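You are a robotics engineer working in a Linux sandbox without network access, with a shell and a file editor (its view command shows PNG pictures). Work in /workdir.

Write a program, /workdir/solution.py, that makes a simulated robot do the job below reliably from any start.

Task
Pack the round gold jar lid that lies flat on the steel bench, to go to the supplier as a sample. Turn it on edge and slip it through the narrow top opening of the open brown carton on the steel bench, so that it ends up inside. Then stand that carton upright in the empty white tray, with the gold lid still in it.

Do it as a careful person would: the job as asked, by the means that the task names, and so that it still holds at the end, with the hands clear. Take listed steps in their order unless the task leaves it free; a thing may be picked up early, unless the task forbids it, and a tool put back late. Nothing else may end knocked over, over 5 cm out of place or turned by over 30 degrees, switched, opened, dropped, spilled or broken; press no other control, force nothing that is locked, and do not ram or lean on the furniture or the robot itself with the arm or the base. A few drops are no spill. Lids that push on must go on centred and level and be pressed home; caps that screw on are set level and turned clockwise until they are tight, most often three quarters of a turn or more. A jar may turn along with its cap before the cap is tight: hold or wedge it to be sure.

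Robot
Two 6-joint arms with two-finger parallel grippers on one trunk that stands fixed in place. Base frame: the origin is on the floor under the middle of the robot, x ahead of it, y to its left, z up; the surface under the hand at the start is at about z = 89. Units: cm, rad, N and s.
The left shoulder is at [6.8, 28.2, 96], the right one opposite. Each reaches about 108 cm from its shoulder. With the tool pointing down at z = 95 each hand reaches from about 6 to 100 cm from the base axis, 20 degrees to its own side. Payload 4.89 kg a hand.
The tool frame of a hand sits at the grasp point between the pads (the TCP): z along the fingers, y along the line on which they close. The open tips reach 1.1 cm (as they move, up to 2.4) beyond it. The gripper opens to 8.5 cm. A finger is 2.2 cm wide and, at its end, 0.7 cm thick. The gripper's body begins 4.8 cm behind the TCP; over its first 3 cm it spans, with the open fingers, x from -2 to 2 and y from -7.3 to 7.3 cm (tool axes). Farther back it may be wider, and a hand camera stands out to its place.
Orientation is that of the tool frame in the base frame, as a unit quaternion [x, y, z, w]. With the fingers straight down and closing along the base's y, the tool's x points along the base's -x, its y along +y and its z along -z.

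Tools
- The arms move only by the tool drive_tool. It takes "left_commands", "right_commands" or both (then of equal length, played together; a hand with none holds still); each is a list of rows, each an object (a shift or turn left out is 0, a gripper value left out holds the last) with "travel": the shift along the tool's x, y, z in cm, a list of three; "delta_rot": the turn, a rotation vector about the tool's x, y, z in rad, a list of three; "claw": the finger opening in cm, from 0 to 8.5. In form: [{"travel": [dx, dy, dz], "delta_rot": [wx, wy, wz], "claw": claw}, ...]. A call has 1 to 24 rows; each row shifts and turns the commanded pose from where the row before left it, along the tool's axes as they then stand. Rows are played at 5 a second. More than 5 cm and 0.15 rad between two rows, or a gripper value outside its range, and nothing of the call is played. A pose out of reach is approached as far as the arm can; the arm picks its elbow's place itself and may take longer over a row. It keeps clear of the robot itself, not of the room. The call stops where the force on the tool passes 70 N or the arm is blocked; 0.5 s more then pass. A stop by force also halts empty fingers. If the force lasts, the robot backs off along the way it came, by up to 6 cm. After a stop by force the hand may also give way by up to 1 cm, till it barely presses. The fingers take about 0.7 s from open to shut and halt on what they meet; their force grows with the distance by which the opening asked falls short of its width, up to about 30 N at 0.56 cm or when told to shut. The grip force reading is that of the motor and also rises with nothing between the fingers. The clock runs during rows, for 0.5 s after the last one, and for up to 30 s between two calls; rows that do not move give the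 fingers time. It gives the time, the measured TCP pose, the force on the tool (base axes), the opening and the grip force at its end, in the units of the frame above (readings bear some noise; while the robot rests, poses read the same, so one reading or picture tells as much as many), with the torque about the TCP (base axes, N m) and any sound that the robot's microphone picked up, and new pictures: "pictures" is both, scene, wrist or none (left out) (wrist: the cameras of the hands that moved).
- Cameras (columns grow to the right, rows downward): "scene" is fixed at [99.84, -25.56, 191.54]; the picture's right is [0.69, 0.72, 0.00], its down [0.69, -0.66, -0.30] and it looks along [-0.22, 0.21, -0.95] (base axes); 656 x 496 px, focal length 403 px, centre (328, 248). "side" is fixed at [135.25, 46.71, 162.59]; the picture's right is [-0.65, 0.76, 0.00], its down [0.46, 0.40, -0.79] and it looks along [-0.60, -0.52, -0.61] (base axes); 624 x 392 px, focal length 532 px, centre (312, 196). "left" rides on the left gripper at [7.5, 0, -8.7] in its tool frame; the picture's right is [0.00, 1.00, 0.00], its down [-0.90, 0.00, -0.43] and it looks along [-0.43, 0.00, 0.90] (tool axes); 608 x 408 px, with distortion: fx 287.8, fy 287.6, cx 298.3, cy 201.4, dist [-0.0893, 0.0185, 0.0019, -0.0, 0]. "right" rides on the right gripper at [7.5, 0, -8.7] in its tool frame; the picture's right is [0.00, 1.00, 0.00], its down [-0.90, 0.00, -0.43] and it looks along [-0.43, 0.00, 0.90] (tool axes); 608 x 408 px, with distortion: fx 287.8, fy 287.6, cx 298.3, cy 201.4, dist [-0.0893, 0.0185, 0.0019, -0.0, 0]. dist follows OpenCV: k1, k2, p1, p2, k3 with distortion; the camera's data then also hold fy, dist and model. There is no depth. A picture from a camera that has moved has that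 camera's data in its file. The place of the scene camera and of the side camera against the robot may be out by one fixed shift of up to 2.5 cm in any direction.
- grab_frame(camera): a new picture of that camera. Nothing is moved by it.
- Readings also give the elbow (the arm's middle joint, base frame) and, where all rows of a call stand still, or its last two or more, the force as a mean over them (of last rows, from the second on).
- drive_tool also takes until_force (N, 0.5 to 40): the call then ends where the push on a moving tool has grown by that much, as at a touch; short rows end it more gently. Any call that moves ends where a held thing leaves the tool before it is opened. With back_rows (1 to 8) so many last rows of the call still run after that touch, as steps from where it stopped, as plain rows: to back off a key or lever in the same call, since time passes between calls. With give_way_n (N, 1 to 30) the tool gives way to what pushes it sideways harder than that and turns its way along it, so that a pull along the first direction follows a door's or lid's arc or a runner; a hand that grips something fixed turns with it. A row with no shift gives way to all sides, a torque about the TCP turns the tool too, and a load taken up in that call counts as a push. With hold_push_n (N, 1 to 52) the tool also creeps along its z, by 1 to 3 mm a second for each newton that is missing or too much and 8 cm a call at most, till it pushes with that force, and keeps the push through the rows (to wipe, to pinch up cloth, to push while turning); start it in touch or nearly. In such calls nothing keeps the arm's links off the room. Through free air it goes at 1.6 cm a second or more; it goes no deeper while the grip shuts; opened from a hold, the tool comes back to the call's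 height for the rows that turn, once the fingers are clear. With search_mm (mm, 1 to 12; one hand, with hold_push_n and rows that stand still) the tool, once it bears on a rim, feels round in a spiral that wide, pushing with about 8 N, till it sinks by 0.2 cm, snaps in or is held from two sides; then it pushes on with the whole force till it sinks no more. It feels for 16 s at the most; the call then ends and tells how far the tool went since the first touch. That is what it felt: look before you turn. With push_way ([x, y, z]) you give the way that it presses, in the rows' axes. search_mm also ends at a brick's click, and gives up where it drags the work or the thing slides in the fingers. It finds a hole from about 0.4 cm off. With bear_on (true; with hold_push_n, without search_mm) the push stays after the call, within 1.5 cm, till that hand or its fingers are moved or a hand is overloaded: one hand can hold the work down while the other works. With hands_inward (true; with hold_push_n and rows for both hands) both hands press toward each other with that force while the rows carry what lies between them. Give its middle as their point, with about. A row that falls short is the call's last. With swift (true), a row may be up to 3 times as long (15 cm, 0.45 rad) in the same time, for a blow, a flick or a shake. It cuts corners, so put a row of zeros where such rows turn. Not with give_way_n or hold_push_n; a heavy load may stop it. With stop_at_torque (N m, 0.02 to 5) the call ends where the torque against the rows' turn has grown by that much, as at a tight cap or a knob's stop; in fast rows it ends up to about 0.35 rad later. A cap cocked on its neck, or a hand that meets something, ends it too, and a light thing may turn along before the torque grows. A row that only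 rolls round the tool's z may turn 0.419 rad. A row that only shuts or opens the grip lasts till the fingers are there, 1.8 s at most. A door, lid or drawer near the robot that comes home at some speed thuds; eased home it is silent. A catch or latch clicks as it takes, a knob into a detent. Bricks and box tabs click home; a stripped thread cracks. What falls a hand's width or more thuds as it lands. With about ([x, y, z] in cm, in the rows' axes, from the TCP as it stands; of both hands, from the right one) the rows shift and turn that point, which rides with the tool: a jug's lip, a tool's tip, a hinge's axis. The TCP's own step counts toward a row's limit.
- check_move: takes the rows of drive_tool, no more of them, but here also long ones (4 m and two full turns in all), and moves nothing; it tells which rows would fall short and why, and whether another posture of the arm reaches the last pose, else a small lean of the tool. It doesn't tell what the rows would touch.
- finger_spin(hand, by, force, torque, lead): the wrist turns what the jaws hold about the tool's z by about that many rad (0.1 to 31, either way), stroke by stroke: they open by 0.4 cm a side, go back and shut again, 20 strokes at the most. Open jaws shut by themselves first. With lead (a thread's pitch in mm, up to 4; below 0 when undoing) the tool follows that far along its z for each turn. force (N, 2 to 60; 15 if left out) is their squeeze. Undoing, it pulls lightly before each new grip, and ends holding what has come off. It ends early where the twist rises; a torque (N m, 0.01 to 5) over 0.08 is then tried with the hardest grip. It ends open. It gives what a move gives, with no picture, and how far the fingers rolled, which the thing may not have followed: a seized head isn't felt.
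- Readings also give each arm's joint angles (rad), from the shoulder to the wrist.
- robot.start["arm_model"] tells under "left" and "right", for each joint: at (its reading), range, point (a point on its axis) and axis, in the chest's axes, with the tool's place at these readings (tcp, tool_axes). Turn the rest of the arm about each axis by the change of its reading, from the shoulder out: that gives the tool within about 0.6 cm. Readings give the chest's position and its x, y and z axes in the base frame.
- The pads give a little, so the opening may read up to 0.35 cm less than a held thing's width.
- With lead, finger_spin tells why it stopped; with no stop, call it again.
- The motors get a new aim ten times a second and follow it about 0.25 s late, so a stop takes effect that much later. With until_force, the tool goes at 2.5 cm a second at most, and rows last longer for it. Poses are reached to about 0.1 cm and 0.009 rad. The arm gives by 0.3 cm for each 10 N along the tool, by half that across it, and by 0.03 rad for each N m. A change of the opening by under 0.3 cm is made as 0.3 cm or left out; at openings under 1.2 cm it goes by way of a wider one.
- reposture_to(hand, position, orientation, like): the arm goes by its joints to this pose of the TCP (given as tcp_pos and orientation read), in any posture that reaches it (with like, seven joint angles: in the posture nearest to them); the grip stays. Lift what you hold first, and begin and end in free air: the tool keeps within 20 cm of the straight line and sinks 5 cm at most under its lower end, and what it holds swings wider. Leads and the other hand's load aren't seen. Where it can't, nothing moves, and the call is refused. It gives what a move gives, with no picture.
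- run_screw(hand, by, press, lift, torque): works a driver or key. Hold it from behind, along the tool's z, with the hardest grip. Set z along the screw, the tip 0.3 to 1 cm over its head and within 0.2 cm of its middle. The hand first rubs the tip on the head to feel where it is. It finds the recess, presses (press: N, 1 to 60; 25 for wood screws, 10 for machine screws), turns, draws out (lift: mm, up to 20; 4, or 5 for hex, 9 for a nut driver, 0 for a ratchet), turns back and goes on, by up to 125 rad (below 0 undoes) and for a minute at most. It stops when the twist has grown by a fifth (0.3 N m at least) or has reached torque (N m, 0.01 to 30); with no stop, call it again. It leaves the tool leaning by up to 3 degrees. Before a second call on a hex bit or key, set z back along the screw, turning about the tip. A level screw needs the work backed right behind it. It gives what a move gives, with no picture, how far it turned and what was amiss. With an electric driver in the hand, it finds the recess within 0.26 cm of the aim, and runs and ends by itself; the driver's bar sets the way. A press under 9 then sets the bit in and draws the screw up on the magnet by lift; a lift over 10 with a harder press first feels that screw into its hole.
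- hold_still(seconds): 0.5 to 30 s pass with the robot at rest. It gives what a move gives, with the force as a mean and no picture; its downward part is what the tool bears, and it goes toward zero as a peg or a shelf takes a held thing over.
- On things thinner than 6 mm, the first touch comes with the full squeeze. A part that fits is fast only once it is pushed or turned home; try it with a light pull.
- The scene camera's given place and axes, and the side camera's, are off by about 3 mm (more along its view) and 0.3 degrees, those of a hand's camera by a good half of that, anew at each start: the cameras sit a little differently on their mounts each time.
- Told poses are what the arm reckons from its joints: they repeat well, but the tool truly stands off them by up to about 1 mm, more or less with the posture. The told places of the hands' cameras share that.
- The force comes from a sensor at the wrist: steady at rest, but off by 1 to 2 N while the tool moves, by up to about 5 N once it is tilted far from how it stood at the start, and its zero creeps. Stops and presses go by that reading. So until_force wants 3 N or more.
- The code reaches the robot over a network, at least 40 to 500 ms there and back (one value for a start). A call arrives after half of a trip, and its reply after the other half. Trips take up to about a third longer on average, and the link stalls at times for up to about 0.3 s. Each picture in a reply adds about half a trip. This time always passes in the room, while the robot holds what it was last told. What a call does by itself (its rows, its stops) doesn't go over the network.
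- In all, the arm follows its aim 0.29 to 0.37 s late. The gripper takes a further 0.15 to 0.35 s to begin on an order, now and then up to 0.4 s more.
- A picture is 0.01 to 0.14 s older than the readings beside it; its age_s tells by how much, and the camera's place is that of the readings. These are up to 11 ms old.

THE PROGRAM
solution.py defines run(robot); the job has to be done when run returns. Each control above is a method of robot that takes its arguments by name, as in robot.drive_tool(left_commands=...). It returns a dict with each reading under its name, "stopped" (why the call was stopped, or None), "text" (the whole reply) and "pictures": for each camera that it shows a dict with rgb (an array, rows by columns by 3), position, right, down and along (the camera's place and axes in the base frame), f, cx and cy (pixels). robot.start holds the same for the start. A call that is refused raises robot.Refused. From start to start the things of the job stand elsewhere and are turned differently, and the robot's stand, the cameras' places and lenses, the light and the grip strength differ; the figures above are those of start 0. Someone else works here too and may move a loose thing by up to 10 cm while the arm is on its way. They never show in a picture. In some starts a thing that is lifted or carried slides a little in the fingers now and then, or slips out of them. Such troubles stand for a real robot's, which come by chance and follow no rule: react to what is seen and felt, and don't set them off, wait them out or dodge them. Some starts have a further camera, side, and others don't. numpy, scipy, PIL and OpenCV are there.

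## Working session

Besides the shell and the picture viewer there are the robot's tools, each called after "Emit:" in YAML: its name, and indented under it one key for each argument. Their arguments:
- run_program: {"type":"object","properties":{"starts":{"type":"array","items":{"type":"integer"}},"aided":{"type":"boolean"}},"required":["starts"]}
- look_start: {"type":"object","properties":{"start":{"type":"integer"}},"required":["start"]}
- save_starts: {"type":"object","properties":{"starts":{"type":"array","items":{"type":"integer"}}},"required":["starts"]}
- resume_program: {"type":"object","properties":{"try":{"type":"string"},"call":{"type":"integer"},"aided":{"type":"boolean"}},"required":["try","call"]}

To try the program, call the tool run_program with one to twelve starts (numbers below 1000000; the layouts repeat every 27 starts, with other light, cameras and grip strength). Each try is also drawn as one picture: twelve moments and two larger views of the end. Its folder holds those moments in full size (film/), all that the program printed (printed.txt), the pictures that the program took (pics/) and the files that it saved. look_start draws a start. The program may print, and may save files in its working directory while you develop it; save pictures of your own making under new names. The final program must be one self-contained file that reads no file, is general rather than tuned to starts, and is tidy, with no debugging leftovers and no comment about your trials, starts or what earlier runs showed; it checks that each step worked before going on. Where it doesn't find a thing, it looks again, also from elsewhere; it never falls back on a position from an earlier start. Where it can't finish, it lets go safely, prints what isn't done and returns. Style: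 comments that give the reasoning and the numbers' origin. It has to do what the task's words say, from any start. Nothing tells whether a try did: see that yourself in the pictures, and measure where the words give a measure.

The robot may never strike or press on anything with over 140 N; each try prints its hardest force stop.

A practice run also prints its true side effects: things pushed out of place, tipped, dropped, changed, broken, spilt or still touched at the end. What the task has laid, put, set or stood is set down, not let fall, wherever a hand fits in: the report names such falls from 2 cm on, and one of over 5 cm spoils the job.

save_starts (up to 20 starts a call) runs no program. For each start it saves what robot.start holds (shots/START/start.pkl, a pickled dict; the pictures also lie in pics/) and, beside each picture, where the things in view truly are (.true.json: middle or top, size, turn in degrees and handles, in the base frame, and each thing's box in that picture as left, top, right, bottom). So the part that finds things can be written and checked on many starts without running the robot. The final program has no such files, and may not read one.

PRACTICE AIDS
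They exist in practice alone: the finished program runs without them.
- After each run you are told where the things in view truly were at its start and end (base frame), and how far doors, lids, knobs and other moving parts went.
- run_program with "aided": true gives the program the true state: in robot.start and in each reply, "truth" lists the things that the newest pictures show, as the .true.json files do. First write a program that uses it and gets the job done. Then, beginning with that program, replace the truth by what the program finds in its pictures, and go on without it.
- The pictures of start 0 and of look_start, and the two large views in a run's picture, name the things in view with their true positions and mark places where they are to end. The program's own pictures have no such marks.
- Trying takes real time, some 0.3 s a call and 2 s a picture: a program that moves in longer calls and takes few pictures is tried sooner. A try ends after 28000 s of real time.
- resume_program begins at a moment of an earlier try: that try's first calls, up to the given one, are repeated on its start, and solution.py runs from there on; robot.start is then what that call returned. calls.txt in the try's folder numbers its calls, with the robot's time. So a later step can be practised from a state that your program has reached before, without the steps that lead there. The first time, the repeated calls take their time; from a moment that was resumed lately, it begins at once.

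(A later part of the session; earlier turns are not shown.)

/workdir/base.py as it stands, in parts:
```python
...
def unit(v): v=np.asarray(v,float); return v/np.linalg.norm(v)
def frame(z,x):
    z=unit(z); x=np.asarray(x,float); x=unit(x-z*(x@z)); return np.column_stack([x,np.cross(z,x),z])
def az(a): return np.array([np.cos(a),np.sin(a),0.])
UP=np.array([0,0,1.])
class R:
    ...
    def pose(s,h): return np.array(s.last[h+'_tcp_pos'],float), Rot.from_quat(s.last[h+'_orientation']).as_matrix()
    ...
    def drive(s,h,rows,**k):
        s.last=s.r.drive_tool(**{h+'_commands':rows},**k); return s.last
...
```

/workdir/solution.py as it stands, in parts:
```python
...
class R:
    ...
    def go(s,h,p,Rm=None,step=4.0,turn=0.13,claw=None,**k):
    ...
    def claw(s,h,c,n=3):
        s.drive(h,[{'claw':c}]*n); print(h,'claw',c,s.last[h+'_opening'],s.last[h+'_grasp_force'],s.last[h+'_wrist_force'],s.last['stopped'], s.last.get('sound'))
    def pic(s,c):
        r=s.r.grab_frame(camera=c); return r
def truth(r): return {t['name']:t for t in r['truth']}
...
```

```bash
cd /workdir; ls runs/003_start7 runs/003_start7/pics; head -c 5000 runs/003_start7/printed.txt | cut -c1-900; cat runs/003_start7/calls.txt | cut -c1-200 | head -12
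```

```text
runs/003_start7:
calls.txt
film
film.png
pics
printed.txt
solution.py

runs/003_start7/pics:
000_left.json
000_left.png
000_right.json
000_right.png
000_scene.json
000_scene.png
000_side.json
000_side.png
002_left.json
002_left.png
004_left.json
004_left.png
011_left.json
011_left.png
013_left.json
013_left.png
014_side.json
014_side.png
017_left.json
017_left.png
019_left.json
019_left.png
021_left.json
021_left.png
022_side.json
022_side.png
025_right.json
025_right.png
027_right.json
027_right.png
030_right.json
030_right.png
034_left.json
034_left.png
036_left.json
036_left.png
/workdir/runs/003_start7 ['.link', 'solution.py', 'printed.txt', 'pics'] True
{'lid': {'name': 'lid', 'centre': [71.2, 20.0, 89.7], 'size': [4.7, 4.7, 1.5], 'yaw': -90.0, 'tilt': 0, 'foot_top_z': [89.0, 90.5]}, 'box': {'name': 'box', 'top': [65.1, -3.2, 89.4], 'size': [6.8, 3.3], 'yaw': -89.0}, 'soap box': {'name': 'soap box', 'centre': [65.1, -3.2, 94.0], 'size': [7.4, 3.9, 10.0], 'yaw': -89.0, 'tilt': 0, 'foot_top_z': [89.0, 99.0]}, 'white drying tray': {'name': 'white drying tray', 'top': [91.7, -21.5, 89.4], 'size': [31.8, 21.8], 'yaw': 122.0}, 'soap box flap': {'name': 'soap box flap', 'centre': [68.6, -3.1, 100.7], 'handles': [[69.5, -3.1, 101.4]], 'moves': 'turns', 'axis': [-0.02, 1.0, 0.0], 'pivot': [67.0, -3.2, 99.0], 'now': 135.0, 'shut_open': [0.0, 135.0]}, 'batch card': {'name': 'batch card', 'centre': [69.0, -36.0, 89.0], 'size': [12.7, 7.6, 0.0], 'yaw': -87.0, 'tilt': 0, 'foot_top_z': [89.0, 89.0]}}
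left go [ 71.2  20.  101.7] err [-0.03  0.   -0.04] 0.004 F [-0.2, 0.0, 0.4] open 8.52 0.0 q [0.129, 0.468, 0.0, 1.309, 1.775, 1.571, 0.129] None t 1.8
dict_keys(['stopped', 'text', 'taken', 'truth', 'pictures']) taken
left go [71.2 20.  93.7] err [ 0.01 -0.02  0.05] 0.002 F [0.2, 0.3, 0.9] open 8.52 0.0 q [0.129, 0.524, 0.0, 1.436, 1.958, 1.571, 0.129] None t 3.4
left go [ 71.2  20.  104.7] err [-0.02  0.07 -0.02] 0.0045 F [0.0, -0.7, -0.1] open 8.52 0.1 q [0.129, 0.45, 0.0, 1.258, 1.714, 1.571, 0.129] None t 5.2
{'stopped': None, 'text': 'left hand would fall short: row 1 (row 1: joint 6 at its end (1 is at the shoulder); short by 0.3 cm and 0.175 rad; another posture of the arm reaches the last pose)', 'left hand would fall short': 'row 1 (row 1: joint 6 at its end (1 is at the shoulder); short by 0.3 cm and 0.175 rad; another posture of the arm reaches the last pose)', 'truth': [{'name': 'lid', 'centre': [71.2, 20.0, 89.7], 'size': [4.7, 4.7, 1.5], 'yaw': -90.0, 'tilt': 0, 'foot_top_z': [89.0, 90.5]}, {'name': 'box', 'top': [65.1, -3.2, 89.4], 'size': [6.8, 3.3], 'yaw': -89.0}, {'name': 'soap box', 'centre': [65.1, -3.2, 94.0], 'size': [7.4, 3.9, 10.0], 'yaw': -89.0, 'tilt': 0, 'foot_top_z': [89.0, 99.0]}, {'name': 'white drying tray', 'top': [91.7, -21.5, 89.4], 'size': [31.8, 21.8], 'yaw': 122.0}, {'name': 'soap box flap', 'centre': [68.6, -3.1, 100.7], 'handles': [[69.5, -3.1, 101.4]], 'mov
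left go [71.2 20.  99.7] err [-0.01  0.13  0.29] 0.1822 F [0.8, -0.4, -2.5] open 8.52 0.0 q [0.14, 0.393, 0.0, 2.03, 3.381, 1.604, 3.06] None t 12.1
left go [70.9 20.  90.7] err [0.36 0.22 8.36] 0.1744 F [0.6, -0.8, -1.4] open 8.52 0.0 q [0.141, 0.414, 0.0, 2.035, 3.405, 1.611, 3.065] None t 13.6
time: 13.6
left_tcp_pos: [71.26, 20.22, 99.06]
left_orientation: [0.883, -0.087, 0.461, -0.003]
left_wrist_force: [0.6, -0.8, -1.4]
left_moment: [-0.01, -0.11, 0.07]
left_opening: 8.52
left_grasp_force: 0.0
left_joint angles: [0.141, 0.414, 0.0, 2.035, 3.405, 1.611, 3.065]
left_elbow: [22.81, 38.89, 134.91]
left hand out of reach, approached as far as the arm can: row 1 (row 1: joint 6 at its end (1 is at the shoulder); short by 0.9 cm and 0.035 rad)
right_tcp_pos: [50.42, -24.35, 116.01]
right_orientation: [-0.001, 1.0, 0.0, 0.0]
right_wrist_force: [-0.1, 0.1, -0.3]
right_moment: [-0.01, -0.01, -0.01]
right_opening: 8.52
right_grasp_force: 0.0
right_joint angles: [0.094, -0.077, 0.0, 1.6, 1.524, 1.571, 0.093]
right_elbow: [2.71, -41.59, 138.37]
left joints allow a turn about the tool's z of: [6.109, 0.0]
chest position: [-0.0, 0.03, 96.01]
chest axes: [[1.0, 0.0, 0.0], [0.0, 1.0, 0.0], [0.0, 0.0, 1.0]]
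left claw 4.2 4.24 0.0 [1.2, -0.5, -2.0] None None
left go [ 71.2  20.  109.7] err [-0.02  0.41 -9.46] 0.1744 F [1.0, -0.8, -2.0] open 4.24 0.1 q [0.136, 0.387, 0.0, 2.03, 3.375, 1.607, 3.061] None t 17.7
left go [ 55  10 120] err [ 15.62  10.13 -18.96] 1.5234 F [0.8, -0.6, -1.7] open 4.24 0.0 q [0.145, 0.344, 0.0, 2.014, 3.259, 1.616, 3.065] None t 19.1
right go [ 55 -12 118] err [0.04 0.05 0.07] 0.0046 F [1.1, 1.3, -1.0] open 8.52 0.0 q [-0.112, -0.003, 0.0, 1.78, 1.534, 0.44, 1.306] None t 23.6
left go [ 55   5 120] err [ 15.62  15.13 -18.98] 1.9289 F [0.6, -0.6, -1.6] open 4.24 0.0 q [0.145, 0.344, 0.0, 2.016, 3.259, 1.616, 3.065] None t 25.0
left go [ 55   5 120] err [-0.06 -0.01 -0.04] 0.0102 F [0.2, -0.5, -0.4] open 4.24 0.1 q [0.429, 0.274, 0.0, 1.11, 1.379, 1.576, 0.424] None t 30.8
right go [ 55 -25 118] err [-0.02  0.06 -0.09] 0.0072 F [-0.2, 0.2, 0.6] open 8.52 0.1 q [0.07, 0.026, 0.0, 1.45, 1.473, 1.564, 0.072] None t 35.0
left go [ 65.
1 1.8 s drive_tool
2 2.0 s grab_frame
3 3.4 s drive_tool
4 3.6 s grab_frame
5 5.2 s drive_tool
6 5.4 s check_move
7 11.0 s drive_tool
8 12.1 s drive_tool
9 12.3 s grab_frame
10 13.6 s drive_tool
11 13.8 s grab_frame
12 14.2 s grab_frame
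```

```bash
cd /workdir; cat > m.py <<'E'
import sys,cv2,numpy as np,os
# m.py out cols files...
out=sys.argv[1]; c=int(sys.argv[2]); ims=[]
for f in sys.argv[3:]:
    im=cv2.imread(f); H,W=408,624
    s=min(W/im.shape[1],H/im.shape[0]); im=cv2.resize(im,None,fx=s,fy=s) if s<0.99 else im
    o=np.zeros((H,W,3),np.uint8); o[:im.shape[0],:im.shape[1]]=im[:H,:W]
    cv2.putText(o,os.path.basename(f)[:-4],(5,18),0,0.6,(0,255,0),2); ims.append(o)
while len(ims)%c: ims.append(ims[0]*0)
cv2.imwrite(out,np.vstack([np.hstack(ims[i:i+c]) for i in range(0,len(ims),c)]))
E
P=runs/003_start7/pics; python3 m.py v/a.png 3 $P/002_left.png $P/004_left.png $P/011_left.png $P/014_side.png $P/030_right.png $P/034_left.png $P/036_left.png $P/000_side.png $P/022_side.png
```

```text
(no output)
```

View /workdir/v/a.png

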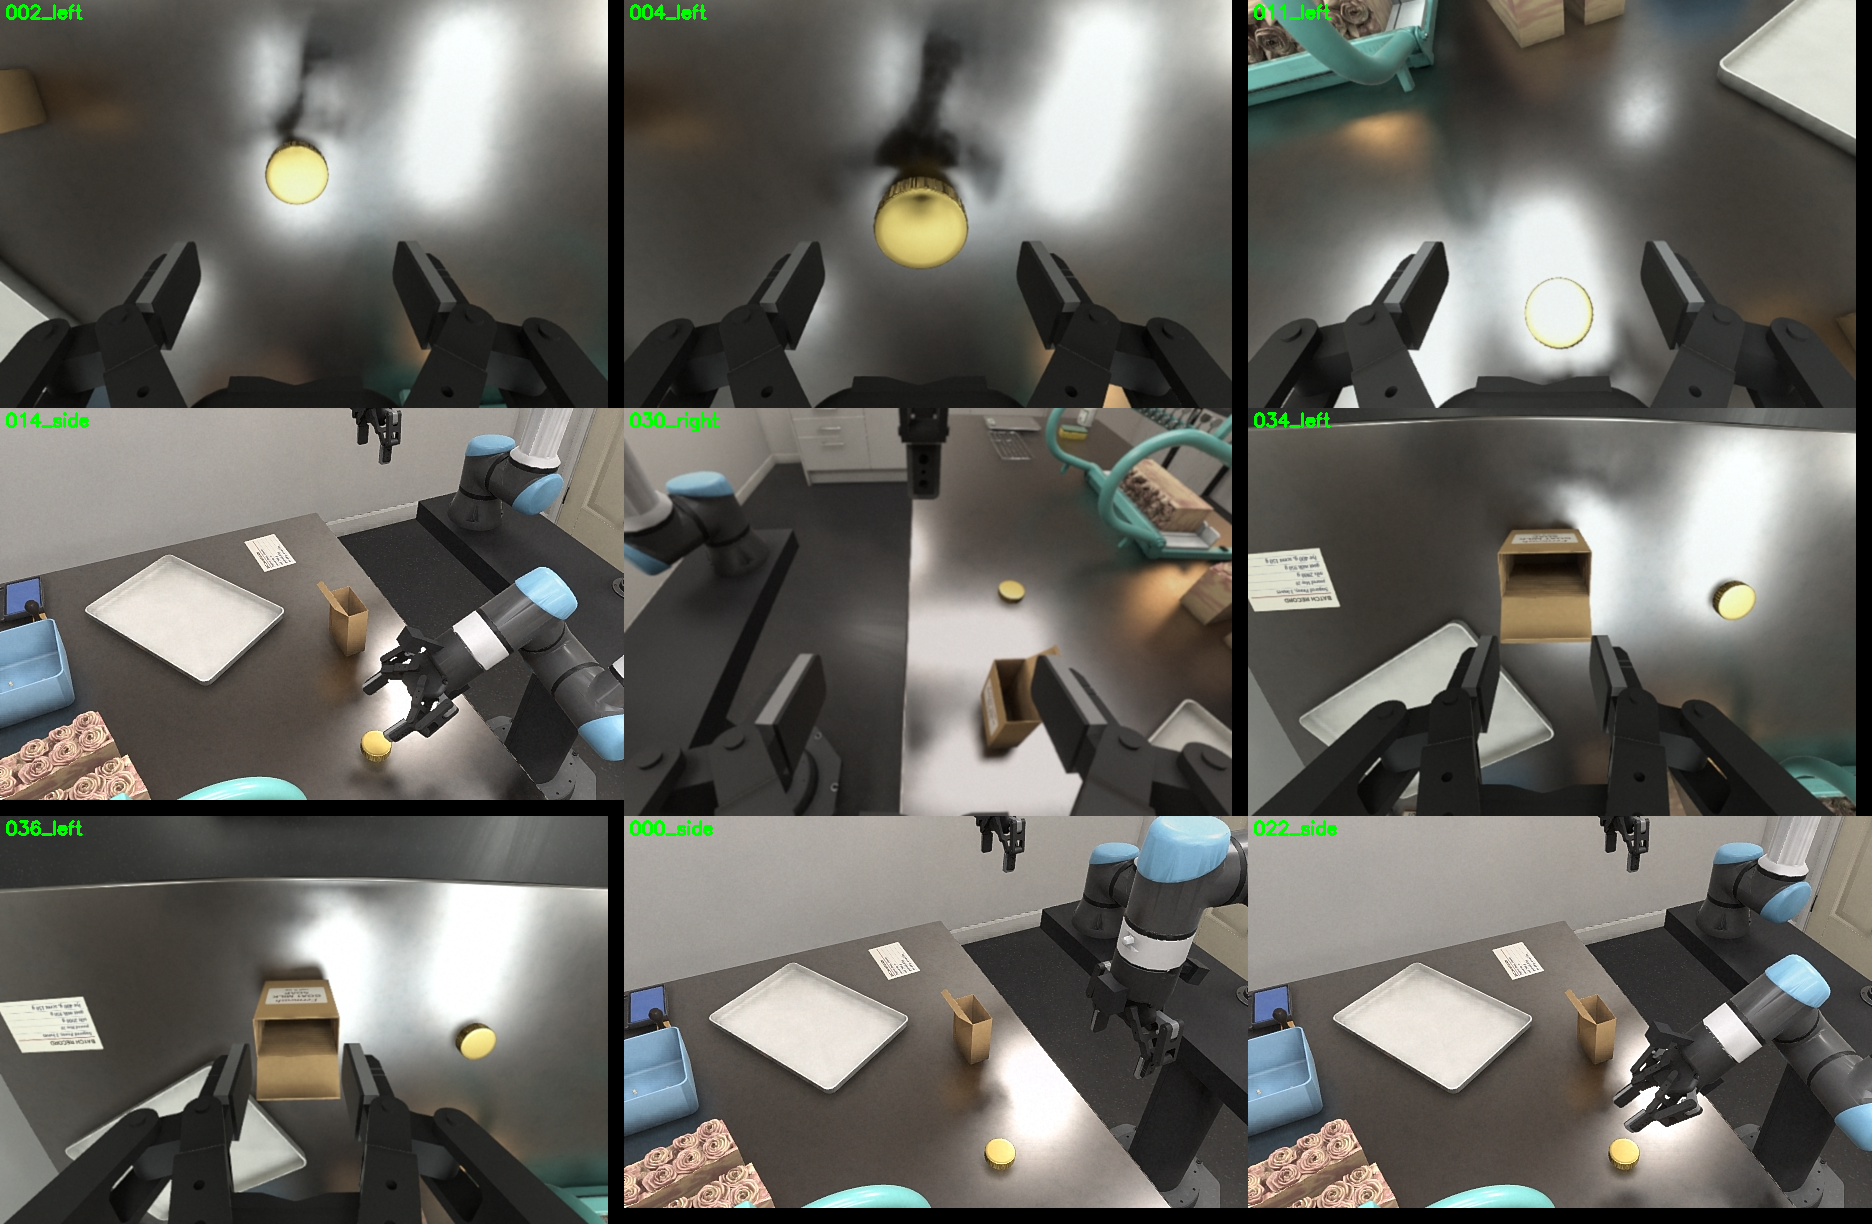

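```bash
cd /workdir; cat > kin.py <<'E'
def rot(axis, angle):
    return cv2.Rodrigues(np.asarray(axis, float) * angle)[0]
def turn_angle(axis, a, b):
    return np.arctan2(axis @ np.cross(a, b), a @ b - (a @ axis) * (b @ axis))
class Arm:
    J = [0, 1, 3, 4, 5, 6]
    def __init__(s, start, hand):
        m = start['arm_model'][hand]; c = np.array(start['chest position']); C = np.array(start['chest axes']).T
        s.at = np.array(m['at'])[s.J]; s.range = np.array(m['range'])[s.J]
        s.axis = np.array([unit(C @ m['axis'][j]) for j in s.J]); s.point = np.array([c + C @ m['point'][j] for j in s.J])
        s.tcp = c + C @ m['tcp']; s.axes = Rot.from_matrix(C @ np.array(m['tool_axes']).T).as_matrix()
        z = s.axes[:, 2]
        s.back = (s.tcp - s.point[4]) @ z
        s.wrist = s.tcp - s.back * z
    def fk(s, q):
        R, t = np.eye(3), np.zeros(3); pts = []
        for w, p, d in zip(s.axis, s.point, q - s.at):
            pts.append(R @ p + t)
            Rj = rot(w, d); t = t + R @ (p - Rj @ p); R = R @ Rj
        return R @ s.tcp + t, R @ s.axes, np.array(pts)
    def ik(s, p, R):
        w, pt = s.axis, s.point; u0 = w[1]; z0 = s.axes[:, 2]
        W = p - s.back * R[:, 2] - pt[0]
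        off = (s.wrist - pt[0]) @ u0; rho = np.hypot(W[0], W[1])
        if rho < abs(off) + 5: return None
        u = az(np.arctan2(W[1], W[0]) + np.arccos(off / rho))
        d = np.zeros(6); d[0] = turn_angle(w[0], u0, u)
        B = rot(w[0], -d[0]); W = B @ W + pt[0]; R = B @ R
        e0 = unit(np.cross(z0, u0)); e = unit(np.cross(R[:, 2], u0))
        flat = lambda v: v - u0 * (v @ u0)
        up0, fore0 = flat(pt[2] - pt[1]), flat(pt[3] - pt[2])
        span = flat(W - ((s.wrist - pt[3]) @ e0) * e - pt[1])
        a, b, c = map(np.linalg.norm, (up0, fore0, span))
        if not abs(a - b) < c < a + b: return None
        upper = rot(u0, -np.arccos((a * a + c * c - b * b) / (2 * a * c))) @ span * a / c
        p1, p2, p3 = turn_angle(u0, up0, upper), turn_angle(u0, fore0, span - upper), turn_angle(u0, e0, e)
        d[1:4] = np.array([p1, p2 - p1, p3 - p2]) * np.sign(w[1:4] @ u0)
        R = rot(u0, -p3) @ R
        d[4] = turn_angle(w[4], z0, R[:, 2])
        d[5] = turn_angle(w[5], s.axes[:, 0], rot(w[4], -d[4]) @ R[:, 0])
        mid = s.range.mean(1)
        return mid + (s.at + d - mid + np.pi) % (2 * np.pi) - np.pi
    def margin(s, q):
        return min((q - s.range[:, 0]).min(), (s.range[:, 1] - q).min())
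def joints(b,h): return np.array(b.last[h+'_joint angles'])[Arm.J]
def swing(b,arm,h,p,Rm,claw=None,step=4.5,turn=0.14,**k):
    p0,R0=b.pose(h); q0=arm.ik(p0,R0); q1=arm.ik(np.asarray(p,float),Rm)
    assert q1 is not None
    print('swing',np.round(q0,2),np.round(q1,2),'margin',round(arm.margin(q1),2))
    for n in range(1,200):
        P=[arm.fk(q0+(q1-q0)*i/n)[:2] for i in range(n+1)]; P[0]=(p0,R0); P[-1]=(np.asarray(p,float),Rm)
        rows=[{'travel':(a[1].T@(c[0]-a[0])).tolist(),'delta_rot':Rot.from_matrix(a[1].T@c[1]).as_rotvec().tolist()} for a,c in zip(P,P[1:])]
        if max(np.linalg.norm(r['travel']) for r in rows)<step and max(np.linalg.norm(r['delta_rot']) for r in rows)<turn: break
    if claw is not None: rows[0]['claw']=claw
    print(' min z',min(x[0][2] for x in P))
    for i in range(0,len(rows),24): b.drive(h,rows[i:i+24],**k)
    q,Q=b.pose(h); print(h,'swing err',np.round(q-p,2),round(Rot.from_matrix(Q.T@Rm).magnitude(),4),b.last['stopped'],b.last['time'],b.last[h+'_opening'], 'short' in b.last['text'])
E
cat base.py kin.py > lib.py
cat > t_ik.py <<'E'
from lib import *
import pickle,time
s=pickle.load(open('shots/7/start.pkl','rb'))
for h in('left','right'):
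    a=Arm(s,h); print(a.back,a.wrist); rng=np.random.default_rng(0); e=[]
    t=time.time()
    for i in range(300):
        q=np.array([rng.uniform(-1,1),rng.uniform(-.2,1),rng.uniform(.5,2),rng.uniform(0,3.5),rng.uniform(.3,2.8),rng.uniform(-3,3)])
        p,Rm,_=a.fk(q); r=a.ik(p,Rm)
        e.append(np.abs(r-q).max() if r is not None else 9)
    print(np.percentile(e,[50,90,99]),(time.time()-t)/300)
a=Arm(s,'left')
print(a.fk(np.array([0.141, 0.414, 2.035, 3.405, 1.611, 3.065]))[:2],a.fk(np.array([0.508, 0.489,  1.016, 1.511, 1.576, 0.504]))[0])
el=np.radians(30)
for A in range(-180,180,20):
    z=az(np.radians(A))*np.cos(el)-UP*np.sin(el); q=a.ik(np.array([71.2,20,90]),frame(z,UP))
    print(A,None if q is None else (np.round(q,2),round(a.margin(q),2),np.round(a.fk(q)[2][2:5,2])))
E
python3 t_ik.py
```

```text
24.202418083121234 [ 57.17412635  23.83824612 135.6224084 ]
[1.30920751e-04 2.97500923e-04 9.00000000e+00] 0.0011678703625996908
24.201183780835173 [ 50.42271703 -24.3149278  140.22118318]
[1.21874017e-04 2.95353646e-04 9.00000000e+00] 0.0005632185935974121
(array([71.23593511, 20.2105063 , 98.96589283]), array([[ 0.56114103, -0.15152771,  0.81373221],
       [-0.15707086, -0.98473113, -0.07505558],
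       [ 0.81268044, -0.08569685, -0.57637362]])) [ 60.02139601  -3.25284866 111.96427549]
-180 None
-160 (array([0.02, 1.28, 0.22, 0.49, 1.26, 0.19]), np.float64(0.19), array([108., 111., 111.]))
-140 (array([-0.06,  1.03,  0.75,  0.82,  1.03,  0.36]), np.float64(0.71), array([118., 110., 110.]))
-120 (array([-0.13,  0.84,  1.13,  1.16,  0.81,  0.58]), np.float64(1.1), array([125., 109., 109.]))
-100 (array([-0.18,  0.67,  1.49,  1.63,  0.62,  0.94]), np.float64(1.28), array([129., 107., 107.]))
-80 (array([-0.2 ,  0.59,  1.81,  2.36,  0.52,  1.53]), np.float64(1.05), array([131., 102., 102.]))
-60 (array([-0.18,  0.62,  1.99,  3.14,  0.62,  2.2 ]), np.float64(0.86), array([131.,  97.,  97.]))
-40 (array([-0.1 ,  0.64,  2.07,  3.59,  0.9 ,  2.67]), np.float64(0.39), array([130.,  94.,  94.]))
-20 (array([0.03, 0.65, 2.1 , 3.77, 1.3 , 2.98]), np.float64(0.08), array([130.,  94.,  94.]))
0 (array([ 0.19,  0.67,  2.05,  3.76,  1.73, -3.05]), np.float64(0.01), array([129.,  93.,  93.]))
20 (array([ 0.32,  0.7 ,  1.93,  3.57,  2.14, -2.76]), np.float64(0.29), array([128.,  94.,  94.]))
40 (array([ 0.4 ,  0.73,  1.79,  3.18,  2.45, -2.36]), np.float64(0.51), array([128.,  96.,  96.]))
60 (array([ 0.43,  0.73,  1.6 ,  2.49,  2.61, -1.75]), np.float64(0.36), array([128., 101., 101.]))
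80 (array([ 0.43,  0.8 ,  1.29,  1.68,  2.57, -1.1 ]), np.float64(0.4), array([126., 106., 106.]))
100 (array([ 0.39,  0.97,  0.9 ,  1.12,  2.39, -0.67]), np.float64(0.57), array([120., 109., 109.]))
120 (array([ 0.33,  1.19,  0.43,  0.7 ,  2.18, -0.41]), np.float64(0.4), array([112., 110., 110.]))
140 None
160 None
```

```bash
cd /workdir; cat > exp2.py <<'E'
def run(robot):
    b=R(robot); T=truth(robot.start); L=Arm(robot.start,'left'); Rr=Arm(robot.start,'right')
    lid=np.array(T['lid']['centre']); box=np.array(T['soap box']['centre']); tray=np.array(T['white drying tray']['top'])
    back=np.array(T['soap box flap']['pivot'])-box; back[2]=0
    yaw=np.radians(T['soap box']['yaw']); back=az(yaw+np.pi/2)
    D=frame(-UP,[-1,0,0])
    el=np.radians(35)
    Rp=frame(az(np.radians(-100))*np.cos(el)-UP*np.sin(el),UP)
    swing(b,L,'left',lid+[0,0,10],Rp); b.pic('left')
    b.go('left',lid+[0,0,10],Rp);b.go('left',lid+[0,0,10],Rp)
    b.drive('left',[{}]); print(b.pose('left')[0]); b.drive('left',[{}]); print(b.pose('left')[0])
    g=lid-Rp[:,2]*1.0+[0,0,0.3]
    b.go('left',g+[0,0,1],Rp,step=2,until_force=6,claw=6.5); b.pic('left');b.pic('side')
    b.go('left',g,Rp,step=1,until_force=6); print(b.last['text'][:600])
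    b.claw('left',4.0); b.pic('left'); print(truth(b.pic('scene'))['lid'])
    b.go('left',lid+[0,0,20],Rp); t=truth(b.pic('left'))['lid']; p,Q=b.pose('left'); off=Q.T@(np.array(t['centre'])-p); print(t,off)
    # hand 35 deg past vertical, body on the front side
    tl=el
    Ri=frame(-UP*np.cos(tl)+back*np.sin(tl),-back)
    top=box+[0,0,5]
    swing(b,L,'left',top+[0,0,12],Ri); b.pic('left'); b.pic('side')
    b.go('left',top+[0,0,4]-Ri@off,Ri); b.pic('left'); b.pic('side')
    b.go('left',top+[0,0,1.0]-Ri@off,Ri,step=1,until_force=4); b.pic('left'); print(truth(b.pic('side')))
    b.claw('left',5.4,n=5); print(b.last['text']); print(truth(b.pic('side')))
    b.go('left',top+[0,0,12],Ri); b.pic('left')
    swing(b,L,'left',[55,35,118],D)
    Rg=frame(-UP,-back)
    swing(b,Rr,'right',top+[0,0,8],Rg,claw=8.5); b.pic('right')
    b.go('right',top+[0,0,-2],Rg,step=2,until_force=4); b.pic('right')
    for c in (7.8,7.5,7.2,6.9,0): b.claw('right',c)
    b.pic('right'); b.pic('side')
    b.go('right',top+[0,0,4],Rg); print(b.last['text'])
    b.go('right',tray+[0,0,13],Rg); b.pic('right')
    b.go('right',tray+[0,0,7],Rg,step=1,until_force=4); b.pic('right')
    b.claw('right',8.5)
    b.go('right',tray+[0,0,20],Rg); print(truth(b.pic('right')))
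E
cat lib.py exp2.py > solution.py
```

```text
(no output)
```

Emit:
run_program:
  starts: [7]
  aided: true

```text
start 7: the program ran to its end; ended at 68 s after 48 calls; force stops 0; side effects: box is still touched; picture: runs/004_start7/film.png
truly, at the start (base frame, cm): lid middle [71.2, 20.0, 89.7], turned -90.0 degrees; box top [65.1, -3.2, 89.4], turned -89.0 degrees; soap box middle [65.1, -3.2, 94.0], turned -89.0 degrees; white drying tray top [91.7, -21.5, 89.4], turned 122.0 degrees; soap box flap middle [68.6, -3.1, 100.7], turned to 135.0 degrees (shut 0.0, open 135.0); batch card middle [69.0, -36.0, 89.0], turned -87.0 degrees
truly, at the end (base frame, cm): lid middle [51.6, 34.2, 109.2], turned 159.0 degrees; box top [49.7, 34.9, 107.7], turned -90.0 degrees; soap box middle [52.2, 34.9, 111.5], turned -90.0 degrees; white drying tray top [91.7, -21.5, 89.4], turned 122.0 degrees; soap box flap middle [58.8, 34.9, 115.1], turned to 135.1 degrees (shut 0.0, open 135.0); drying tray middle [91.7, -21.5, 90.1], turned 122.0 degrees; rubber stamp middle [118.2, -29.0, 92.6], turned -90.0 degrees; batch card middle [69.0, -36.0, 89.0], turned -87.0 degrees; scrap tub middle [121.2, -14.0, 93.0], turned -87.0 degrees; ink pad middle [124.7, -39.5, 89.8], turned -90.0 degrees; soap loaf middle [120.8, 9.6, 93.9], turned 14.0 degrees
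truly, parts that move: soap box flap turns from 0 (shut) to 135 (open) degrees: 135 at the start, 135 to 135.1 on the way, 135.1 at the end; soap cutter handle turns from 0 (shut) to 74 (open) degrees: 74 at the start, 74 to 74 on the way, 74 at the end
, 0.002]
right_wrist_force: [0.1, 0.2, 0.5]
right_moment: [-0.03, 0.03, 0.0]
right_opening: 0.0
right_grasp_force: 21.2
right_joint angles: [0.393, 0.508, 0.0, 1.215, 1.724, 1.578, 0.377]
right_elbow: [24.81, -33.39, 133.1]
right joints allow a turn about the tool's z of: [2.618, -3.316]
chest position: [-0.0, 0.03, 96.01]
chest axes: [[1.0, 0.0, 0.0], [0.0, 1.0, 0.0], [0.0, 0.0, 1.0]]
right go [ 91.7 -21.5 102.4] err [-1.24  0.53 -0.09] 0.0086 F [0.1, 0.6, 0.4] open 0.0 20.6 q [0.089, 1.173, 0.0, 0.033, 1.213, 1.566, 0.072] None t 60.1
right go [ 91.7 -21.5  96.4] err [-0.01  0.07  0.  ] 0.0047 F [-0.2, 0.2, 0.8] open 0.0 20.8 q [0.082, 1.136, 0.0, 0.264, 1.396, 1.569, 0.066] None t 63.7
right claw 8.5 8.52 0.0 [-0.3, 0.0, 0.9] None None
right go [ 91.7 -21.5 109.4] err [-0.14  0.04 -9.78] 0.0086 F [-0.3, 0.3, 0.1] open 8.52 0.0 q [0.084, 1.206, 0.0, 0.038, 1.251, 1.576, 0.068] None t 67.5
{'lid': {'name': 'lid', 'centre': [51.6, 34.2, 109.2], 'size': [4.7, 4.7, 1.5], 'yaw': 159.0, 'tilt': 53, 'foot_top_z': [106.5, 111.9]}, 'box': {'name': 'box', 'top': [49.7, 34.9, 107.7], 'size': [6.8, 3.3], 'yaw': -90.0}, 'soap box': {'name': 'soap box', 'centre': [52.2, 34.9, 111.5], 'size': [7.4, 3.9, 10.0], 'yaw': -90.0, 'tilt': 34, 'foot_top_z': [106.3, 116.8]}, 'white drying tray': {'name': 'white drying tray', 'top': [91.7, -21.5, 89.4], 'size': [31.8, 21.8], 'yaw': 122.0}, 'soap box flap': {'name': 'soap box flap', 'centre': [58.8, 34.9, 115.1], 'handles': [[60.0, 34.9, 115.2]], 'moves': 'turns', 'axis': [0.0, 1.0, 0.0], 'pivot':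 [56.6, 34.9, 114.6], 'now': 135.1, 'shut_open': [0.0, 135.0]}, 'drying tray': {'name': 'drying tray', 'centre': [91.7, -21.5, 90.1], 'size': [33.0, 23.0, 2.2], 'yaw': 122.0, 'tilt': 0, 'foot_top_z': [89.0, 91.2]}, 'rubber stamp': {'name': 'rubber stamp', 'centre': [118.2, -29.0, 92.6], 'size': [5.0, 2.5, 7.2], 'yaw': -90.0, 'tilt': 0, 'foot_top_z': [89.0, 96.2]}, 'batch card': {'name': 'batch card', 'centre': [69.0, -36.0, 89.0], 'size': [12.7, 7.6, 0.0], 'yaw': -87.0, 'tilt': 0, 'foot_top_z': [89.0, 89.0]}, 'scrap tub': {'name': 'scrap tub', 'centre': [121.2, -14.0, 93.0], 'size': [15.0, 15.0, 8.0], 'yaw': -87.0, 'tilt': 0, 'foot_top_z': [89.0, 97.0]}, 'ink pad': {'name': 'ink pad', 'centre': [124.7, -39.5, 89.8], 'size': [11.0, 14.4, 1.6], 'yaw': -90.0, 'tilt': 0, 'foot_top_z': [89.0, 90.6]}, 'soap loaf': {'name': 'soap loaf', 'centre': [120.8, 9.6, 93.9], 'size': [25.6, 6.3, 9.8], 'yaw': 14.0, 'tilt': 0, 'foot_top_z': [89.0, 98.7]}}
```

```bash
cd /workdir; grep -v '^\(left_\|right_\|chest\)' runs/004_start7/printed.txt | cut -c1-260 | head -50; P=runs/004_start7/pics; ls $P | grep png | tr '\n' ' '
```

```text
swing [0.09 0.08 1.56 1.64 1.57 0.09] [-0.16  0.54  1.41  1.51  0.69  1.03] margin 1.38
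 min z 99.7
left swing err [-0.01  0.02  0.  ] 0.0038 None 3.4 8.52 False
left go [71.2 20.  99.7] err [-0.02  0.02  0.  ] 0.0041 F [0.0, -0.8, -1.1] open 8.52 0.0 q [-0.161, 0.543, 0.0, 1.408, 1.511, 0.689, 1.025] None t 4.8
left go [71.2 20.  99.7] err [-0.02  0.04 -0.01] 0.01 F [0.0, -0.8, -1.0] open 8.52 0.0 q [-0.162, 0.539, 0.0, 1.419, 1.522, 0.679, 1.026] None t 5.8
[71.17 20.03 99.69]
[71.17 20.03 99.69]
left go [71.34 20.81 91.57] err [-0.05  0.    0.01] 0.0029 F [0.4, -1.1, -0.6] open 6.52 0.0 q [-0.171, 0.632, 0.0, 1.489, 1.667, 0.693, 1.005] None t 12.0
left go [71.34 20.81 90.57] err [ 0.1  -0.08  0.31] 0.001 F [0.1, -0.7, 0.7] open 6.52 0.2 q [-0.171, 0.642, 0.0, 1.492, 1.681, 0.691, 1.009] stopped in row 2 (left hand): the force on the tool changed by as much as was asked; the commanded pose now lies on th
time: 14.3
left claw 4.0 4.72 19.8 [2.6, -0.3, 4.2] None None
{'name': 'lid', 'centre': [71.3, 20.0, 89.8], 'size': [4.7, 4.7, 1.5], 'yaw': -90.0, 'tilt': 0, 'foot_top_z': [89.0, 90.5]}
left go [ 71.2  20.  109.7] err [-0.04 -0.24 -0.23] 0.0068 F [0.6, -0.5, -1.4] open 4.72 19.9 q [-0.155, 0.478, 0.0, 1.248, 1.292, 0.689, 1.035] None t 19.5
{'name': 'lid', 'centre': [71.0, 18.9, 108.1], 'size': [4.7, 4.7, 1.5], 'yaw': -90.0, 'tilt': 0, 'foot_top_z': [107.3, 108.9]} [-6.15184349e-01  1.19280743e-03  1.50454205e+00]
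swing [-0.16  0.48  1.25  1.29  0.69  1.04] [0.58 0.39 1.43 2.34 1.9  0.51] margin 1.07
 min z 103.95689279037013
left swing err [ 0.04  0.08 -0.07] 0.0059 None 24.1 4.68 False
left go [ 63.73  -3.23 103.88] err [-0.   -0.01  0.04] 0.0047 F [0.8, -0.2, -0.8] open 4.68 19.6 q [0.59, 0.421, 0.0, 1.573, 2.515, 1.906, 0.513] None t 26.1
left go [ 63.73  -3.23 100.88] err [ 0.03 -0.01 -0.04] 0.0082 F [0.4, -0.7, -0.3] open 4.68 19.4 q [0.588, 0.45, 0.0, 1.616, 2.595, 1.899, 0.515] None t 28.8
{'lid': {'name': 'lid', 'centre': [65.1, -3.2, 100.1], 'size': [4.7, 4.7, 1.5], 'yaw': -77.0, 'tilt': 92, 'foot_top_z': [97.4, 102.8]}, 'box': {'name': 'box', 'top': [65.1, -3.2, 89.4], 'size': [6.8, 3.3], 'yaw': -89.0}, 'soap box': {'name': 'soap box', 'centr
left claw 5.4 5.4 0.0 [1.0, -0.6, -0.5] None None
time: 32.1
left joints allow a turn about the tool's z of: [3.491, -2.443]
heard: thud
{'lid': {'name': 'lid', 'centre': [64.7, -3.4, 91.9], 'size': [4.7, 4.7, 1.5], 'yaw': 2.0, 'tilt': 104, 'foot_top_z': [89.3, 94.4]}, 'box': {'name': 'box', 'top': [65.1, -3.2, 89.4], 'size': [6.8, 3.3], 'yaw': -89.0}, 'soap box': {'name': 'soap box', 'centre':
left go [ 65.1  -3.2 111. ] err [-0.02  0.01  0.05] 0.0049 F [0.2, -0.3, -1.3] open 5.4 0.1 q [0.578, 0.386, 0.0, 1.429, 2.34, 1.897, 0.501] None t 33.9
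swing [0.58 0.39 1.43 2.34 1.9  0.5 ] [-0.13 -0.03  1.51  1.48  1.57 -0.13] margin 1.35
 min z 111.05
left swing err [-0.12 -0.07 -0.04] 0.0082 None 37.3 5.4 False
swing [ 0.09 -0.08  1.6   1.52  1.57  0.09] [0.39 0.5  1.13 1.63 1.57 0.37] margin 1.09
 min z 107.0
right swing err [ 0.02 -0.06  0.09] 0.0029 None 40.4 8.52 False
right go [65.1 -3.2 97. ] err [ 0.01  0.05 -0.05] 0.0021 F [0.2, -0.1, 0.2] open 8.52 0.1 q [0.391, 0.543, 0.0, 1.319, 1.861, 1.569, 0.374] None t 46.5
right claw 7.8 7.8 0.1 [0.1, -0.1, 0.5] None None
right claw 7.5 7.52 0.1 [0.1, 0.0, 0.3] None None
right claw 7.2 7.2 0.0 [0.2, -0.3, 0.4] None None
right claw 6.9 6.92 0.1 [0.3, -0.2, 0.5] None None
right claw 0 0.0 21.2 [0.1, -0.1, 0.4] None None
right go [ 65.1  -3.2 103. ] err [-0.03  0.06 -0.03] 0.0072 F [0.1, 0.2, 0.5] open 0.0 21.2 q [0.393, 0.508, 0.0, 1.215, 1.724, 1.578, 0.377] None t 57.2
time: 57.2
right joints allow a turn about the tool's z of: [2.618, -3.316]
right go [ 91.7 -21.5 102.4] err [-1.24  0.53 -0.09] 0.0086 F [0.1, 0.6, 0.4] open 0.0 20.6 q [0.089, 1.173, 0.0, 0.033, 1.213, 1.566, 0.072] None t 60.1
right go [ 91.7 -21.5  96.4] err [-0.01  0.07  0.  ] 0.0047 F [-0.2, 0.2, 0.8] open 0.0 20.8 q [0.082, 1.136, 0.0, 0.264, 1.396, 1.569, 0.066] None t 63.7
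right claw 8.5 8.52 0.0 [-0.3, 0.0, 0.9] None None
right go [ 91.7 -21.5 109.4] err [-0.14  0.04 -9.78] 0.0086 F [-0.3, 0.3, 0.1] open 8.52 0.0 q [0.084, 1.206, 0.0, 0.038, 1.251, 1.576, 0.068] None t 67.5
{'lid': {'name': 'lid', 'centre': [51.6, 34.2, 109.2], 'size': [4.7, 4.7, 1.5], 'yaw': 159.0, 'tilt': 53, 'foot_top_z': [106.5, 111.9]}, 'box': {'name': 'box', 'top': [49.7, 34.9, 107.7], 'size': [6.8, 3.3], 'yaw': -90.0}, 'soap box': {'name': 'soap box', 'cen
000_left.png 000_right.png 000_scene.png 000_side.png 002_left.png 010_left.png 011_side.png 014_left.png 016_scene.png 018_left.png 021_left.png 022_side.png 024_left.png 025_side.png 027_left.png 028_side.png 031_side.png 033_left.png 037_right.png 040_right.png 047_right.png 048_side.png 052_right.png 055_right.png 058_right.png 
```

View /workdir/runs/004_start7/film.png

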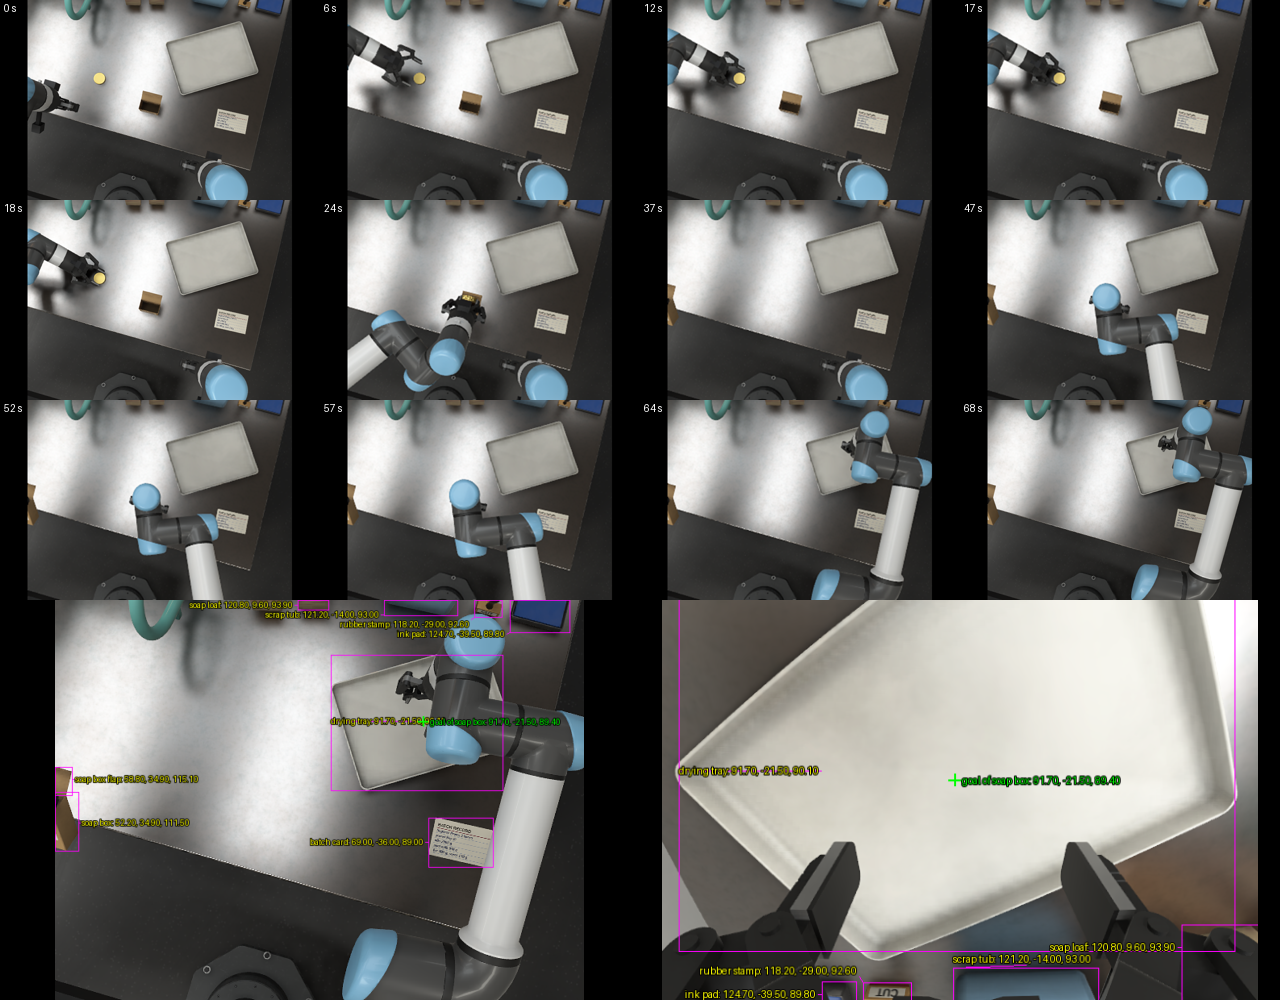

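```bash
cd /workdir; P=runs/004_start7/pics; python3 m.py v/a.png 3 $P/002_left.png $P/010_left.png $P/014_left.png $P/018_left.png $P/021_left.png $P/024_left.png $P/027_left.png $P/028_side.png $P/033_left.png; grep 'stopped in' runs/004_start7/printed.txt
```

```text
left go [71.34 20.81 90.57] err [ 0.1  -0.08  0.31] 0.001 F [0.1, -0.7, 0.7] open 6.52 0.2 q [-0.171, 0.642, 0.0, 1.492, 1.681, 0.691, 1.009] stopped in row 2 (left hand): the force on the tool changed by as much as was asked; the commanded pose now lies on the row's line, as far along as the tool got t 14.3
```

View /workdir/v/a.png

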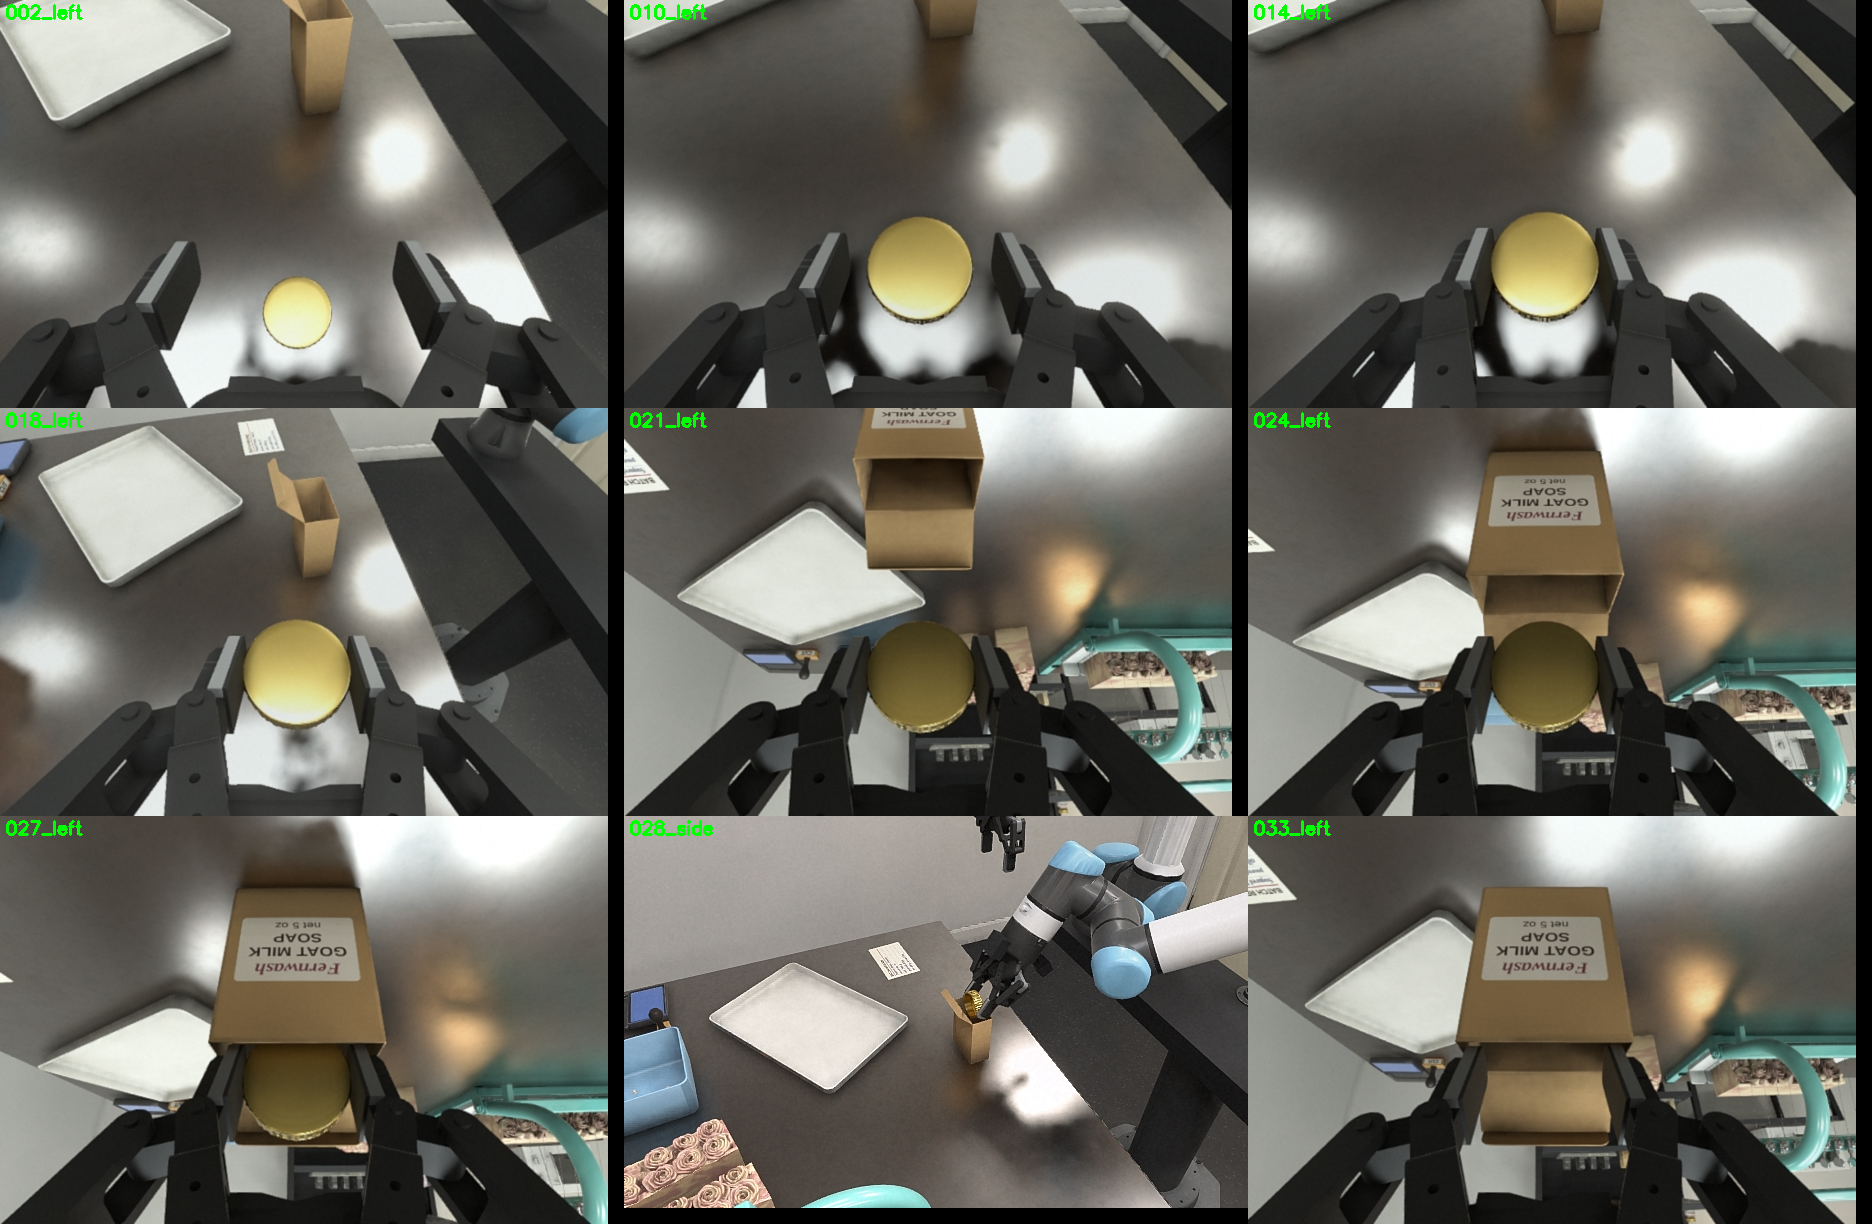

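```bash
cd /workdir; python3 - <<'E'
s=open('exp2.py').read()
s=s.replace("b.claw('left',5.4,n=5); print(b.last['text']); print(truth(b.pic('side')))","b.claw('left',5.0,n=5); print(b.last.get('heard')); b.claw('left',3.0)")
s=s.replace("for c in (7.8,7.5,7.2,6.9,0)","for c in (7.7,7.35,7.0,6.6)")
s=s.replace("tray+[0,0,13]","tray+[-5,0,13]").replace("tray+[0,0,7]","tray+[-5,0,7]").replace("tray+[0,0,20],Rg","tray+[-10,0,20],Rg")
s=s.replace("b.claw('right',8.5)\n","b.claw('right',8.5); b.go('right',tray+[-5,0,13],Rg)\n")
s=s.replace("print(b.last['text'])","pass").replace("; print(truth(b.pic('right')))","")
open('exp2.py','w').write(s)
E
cat lib.py exp2.py > solution.py
```

```text
(no output)
```

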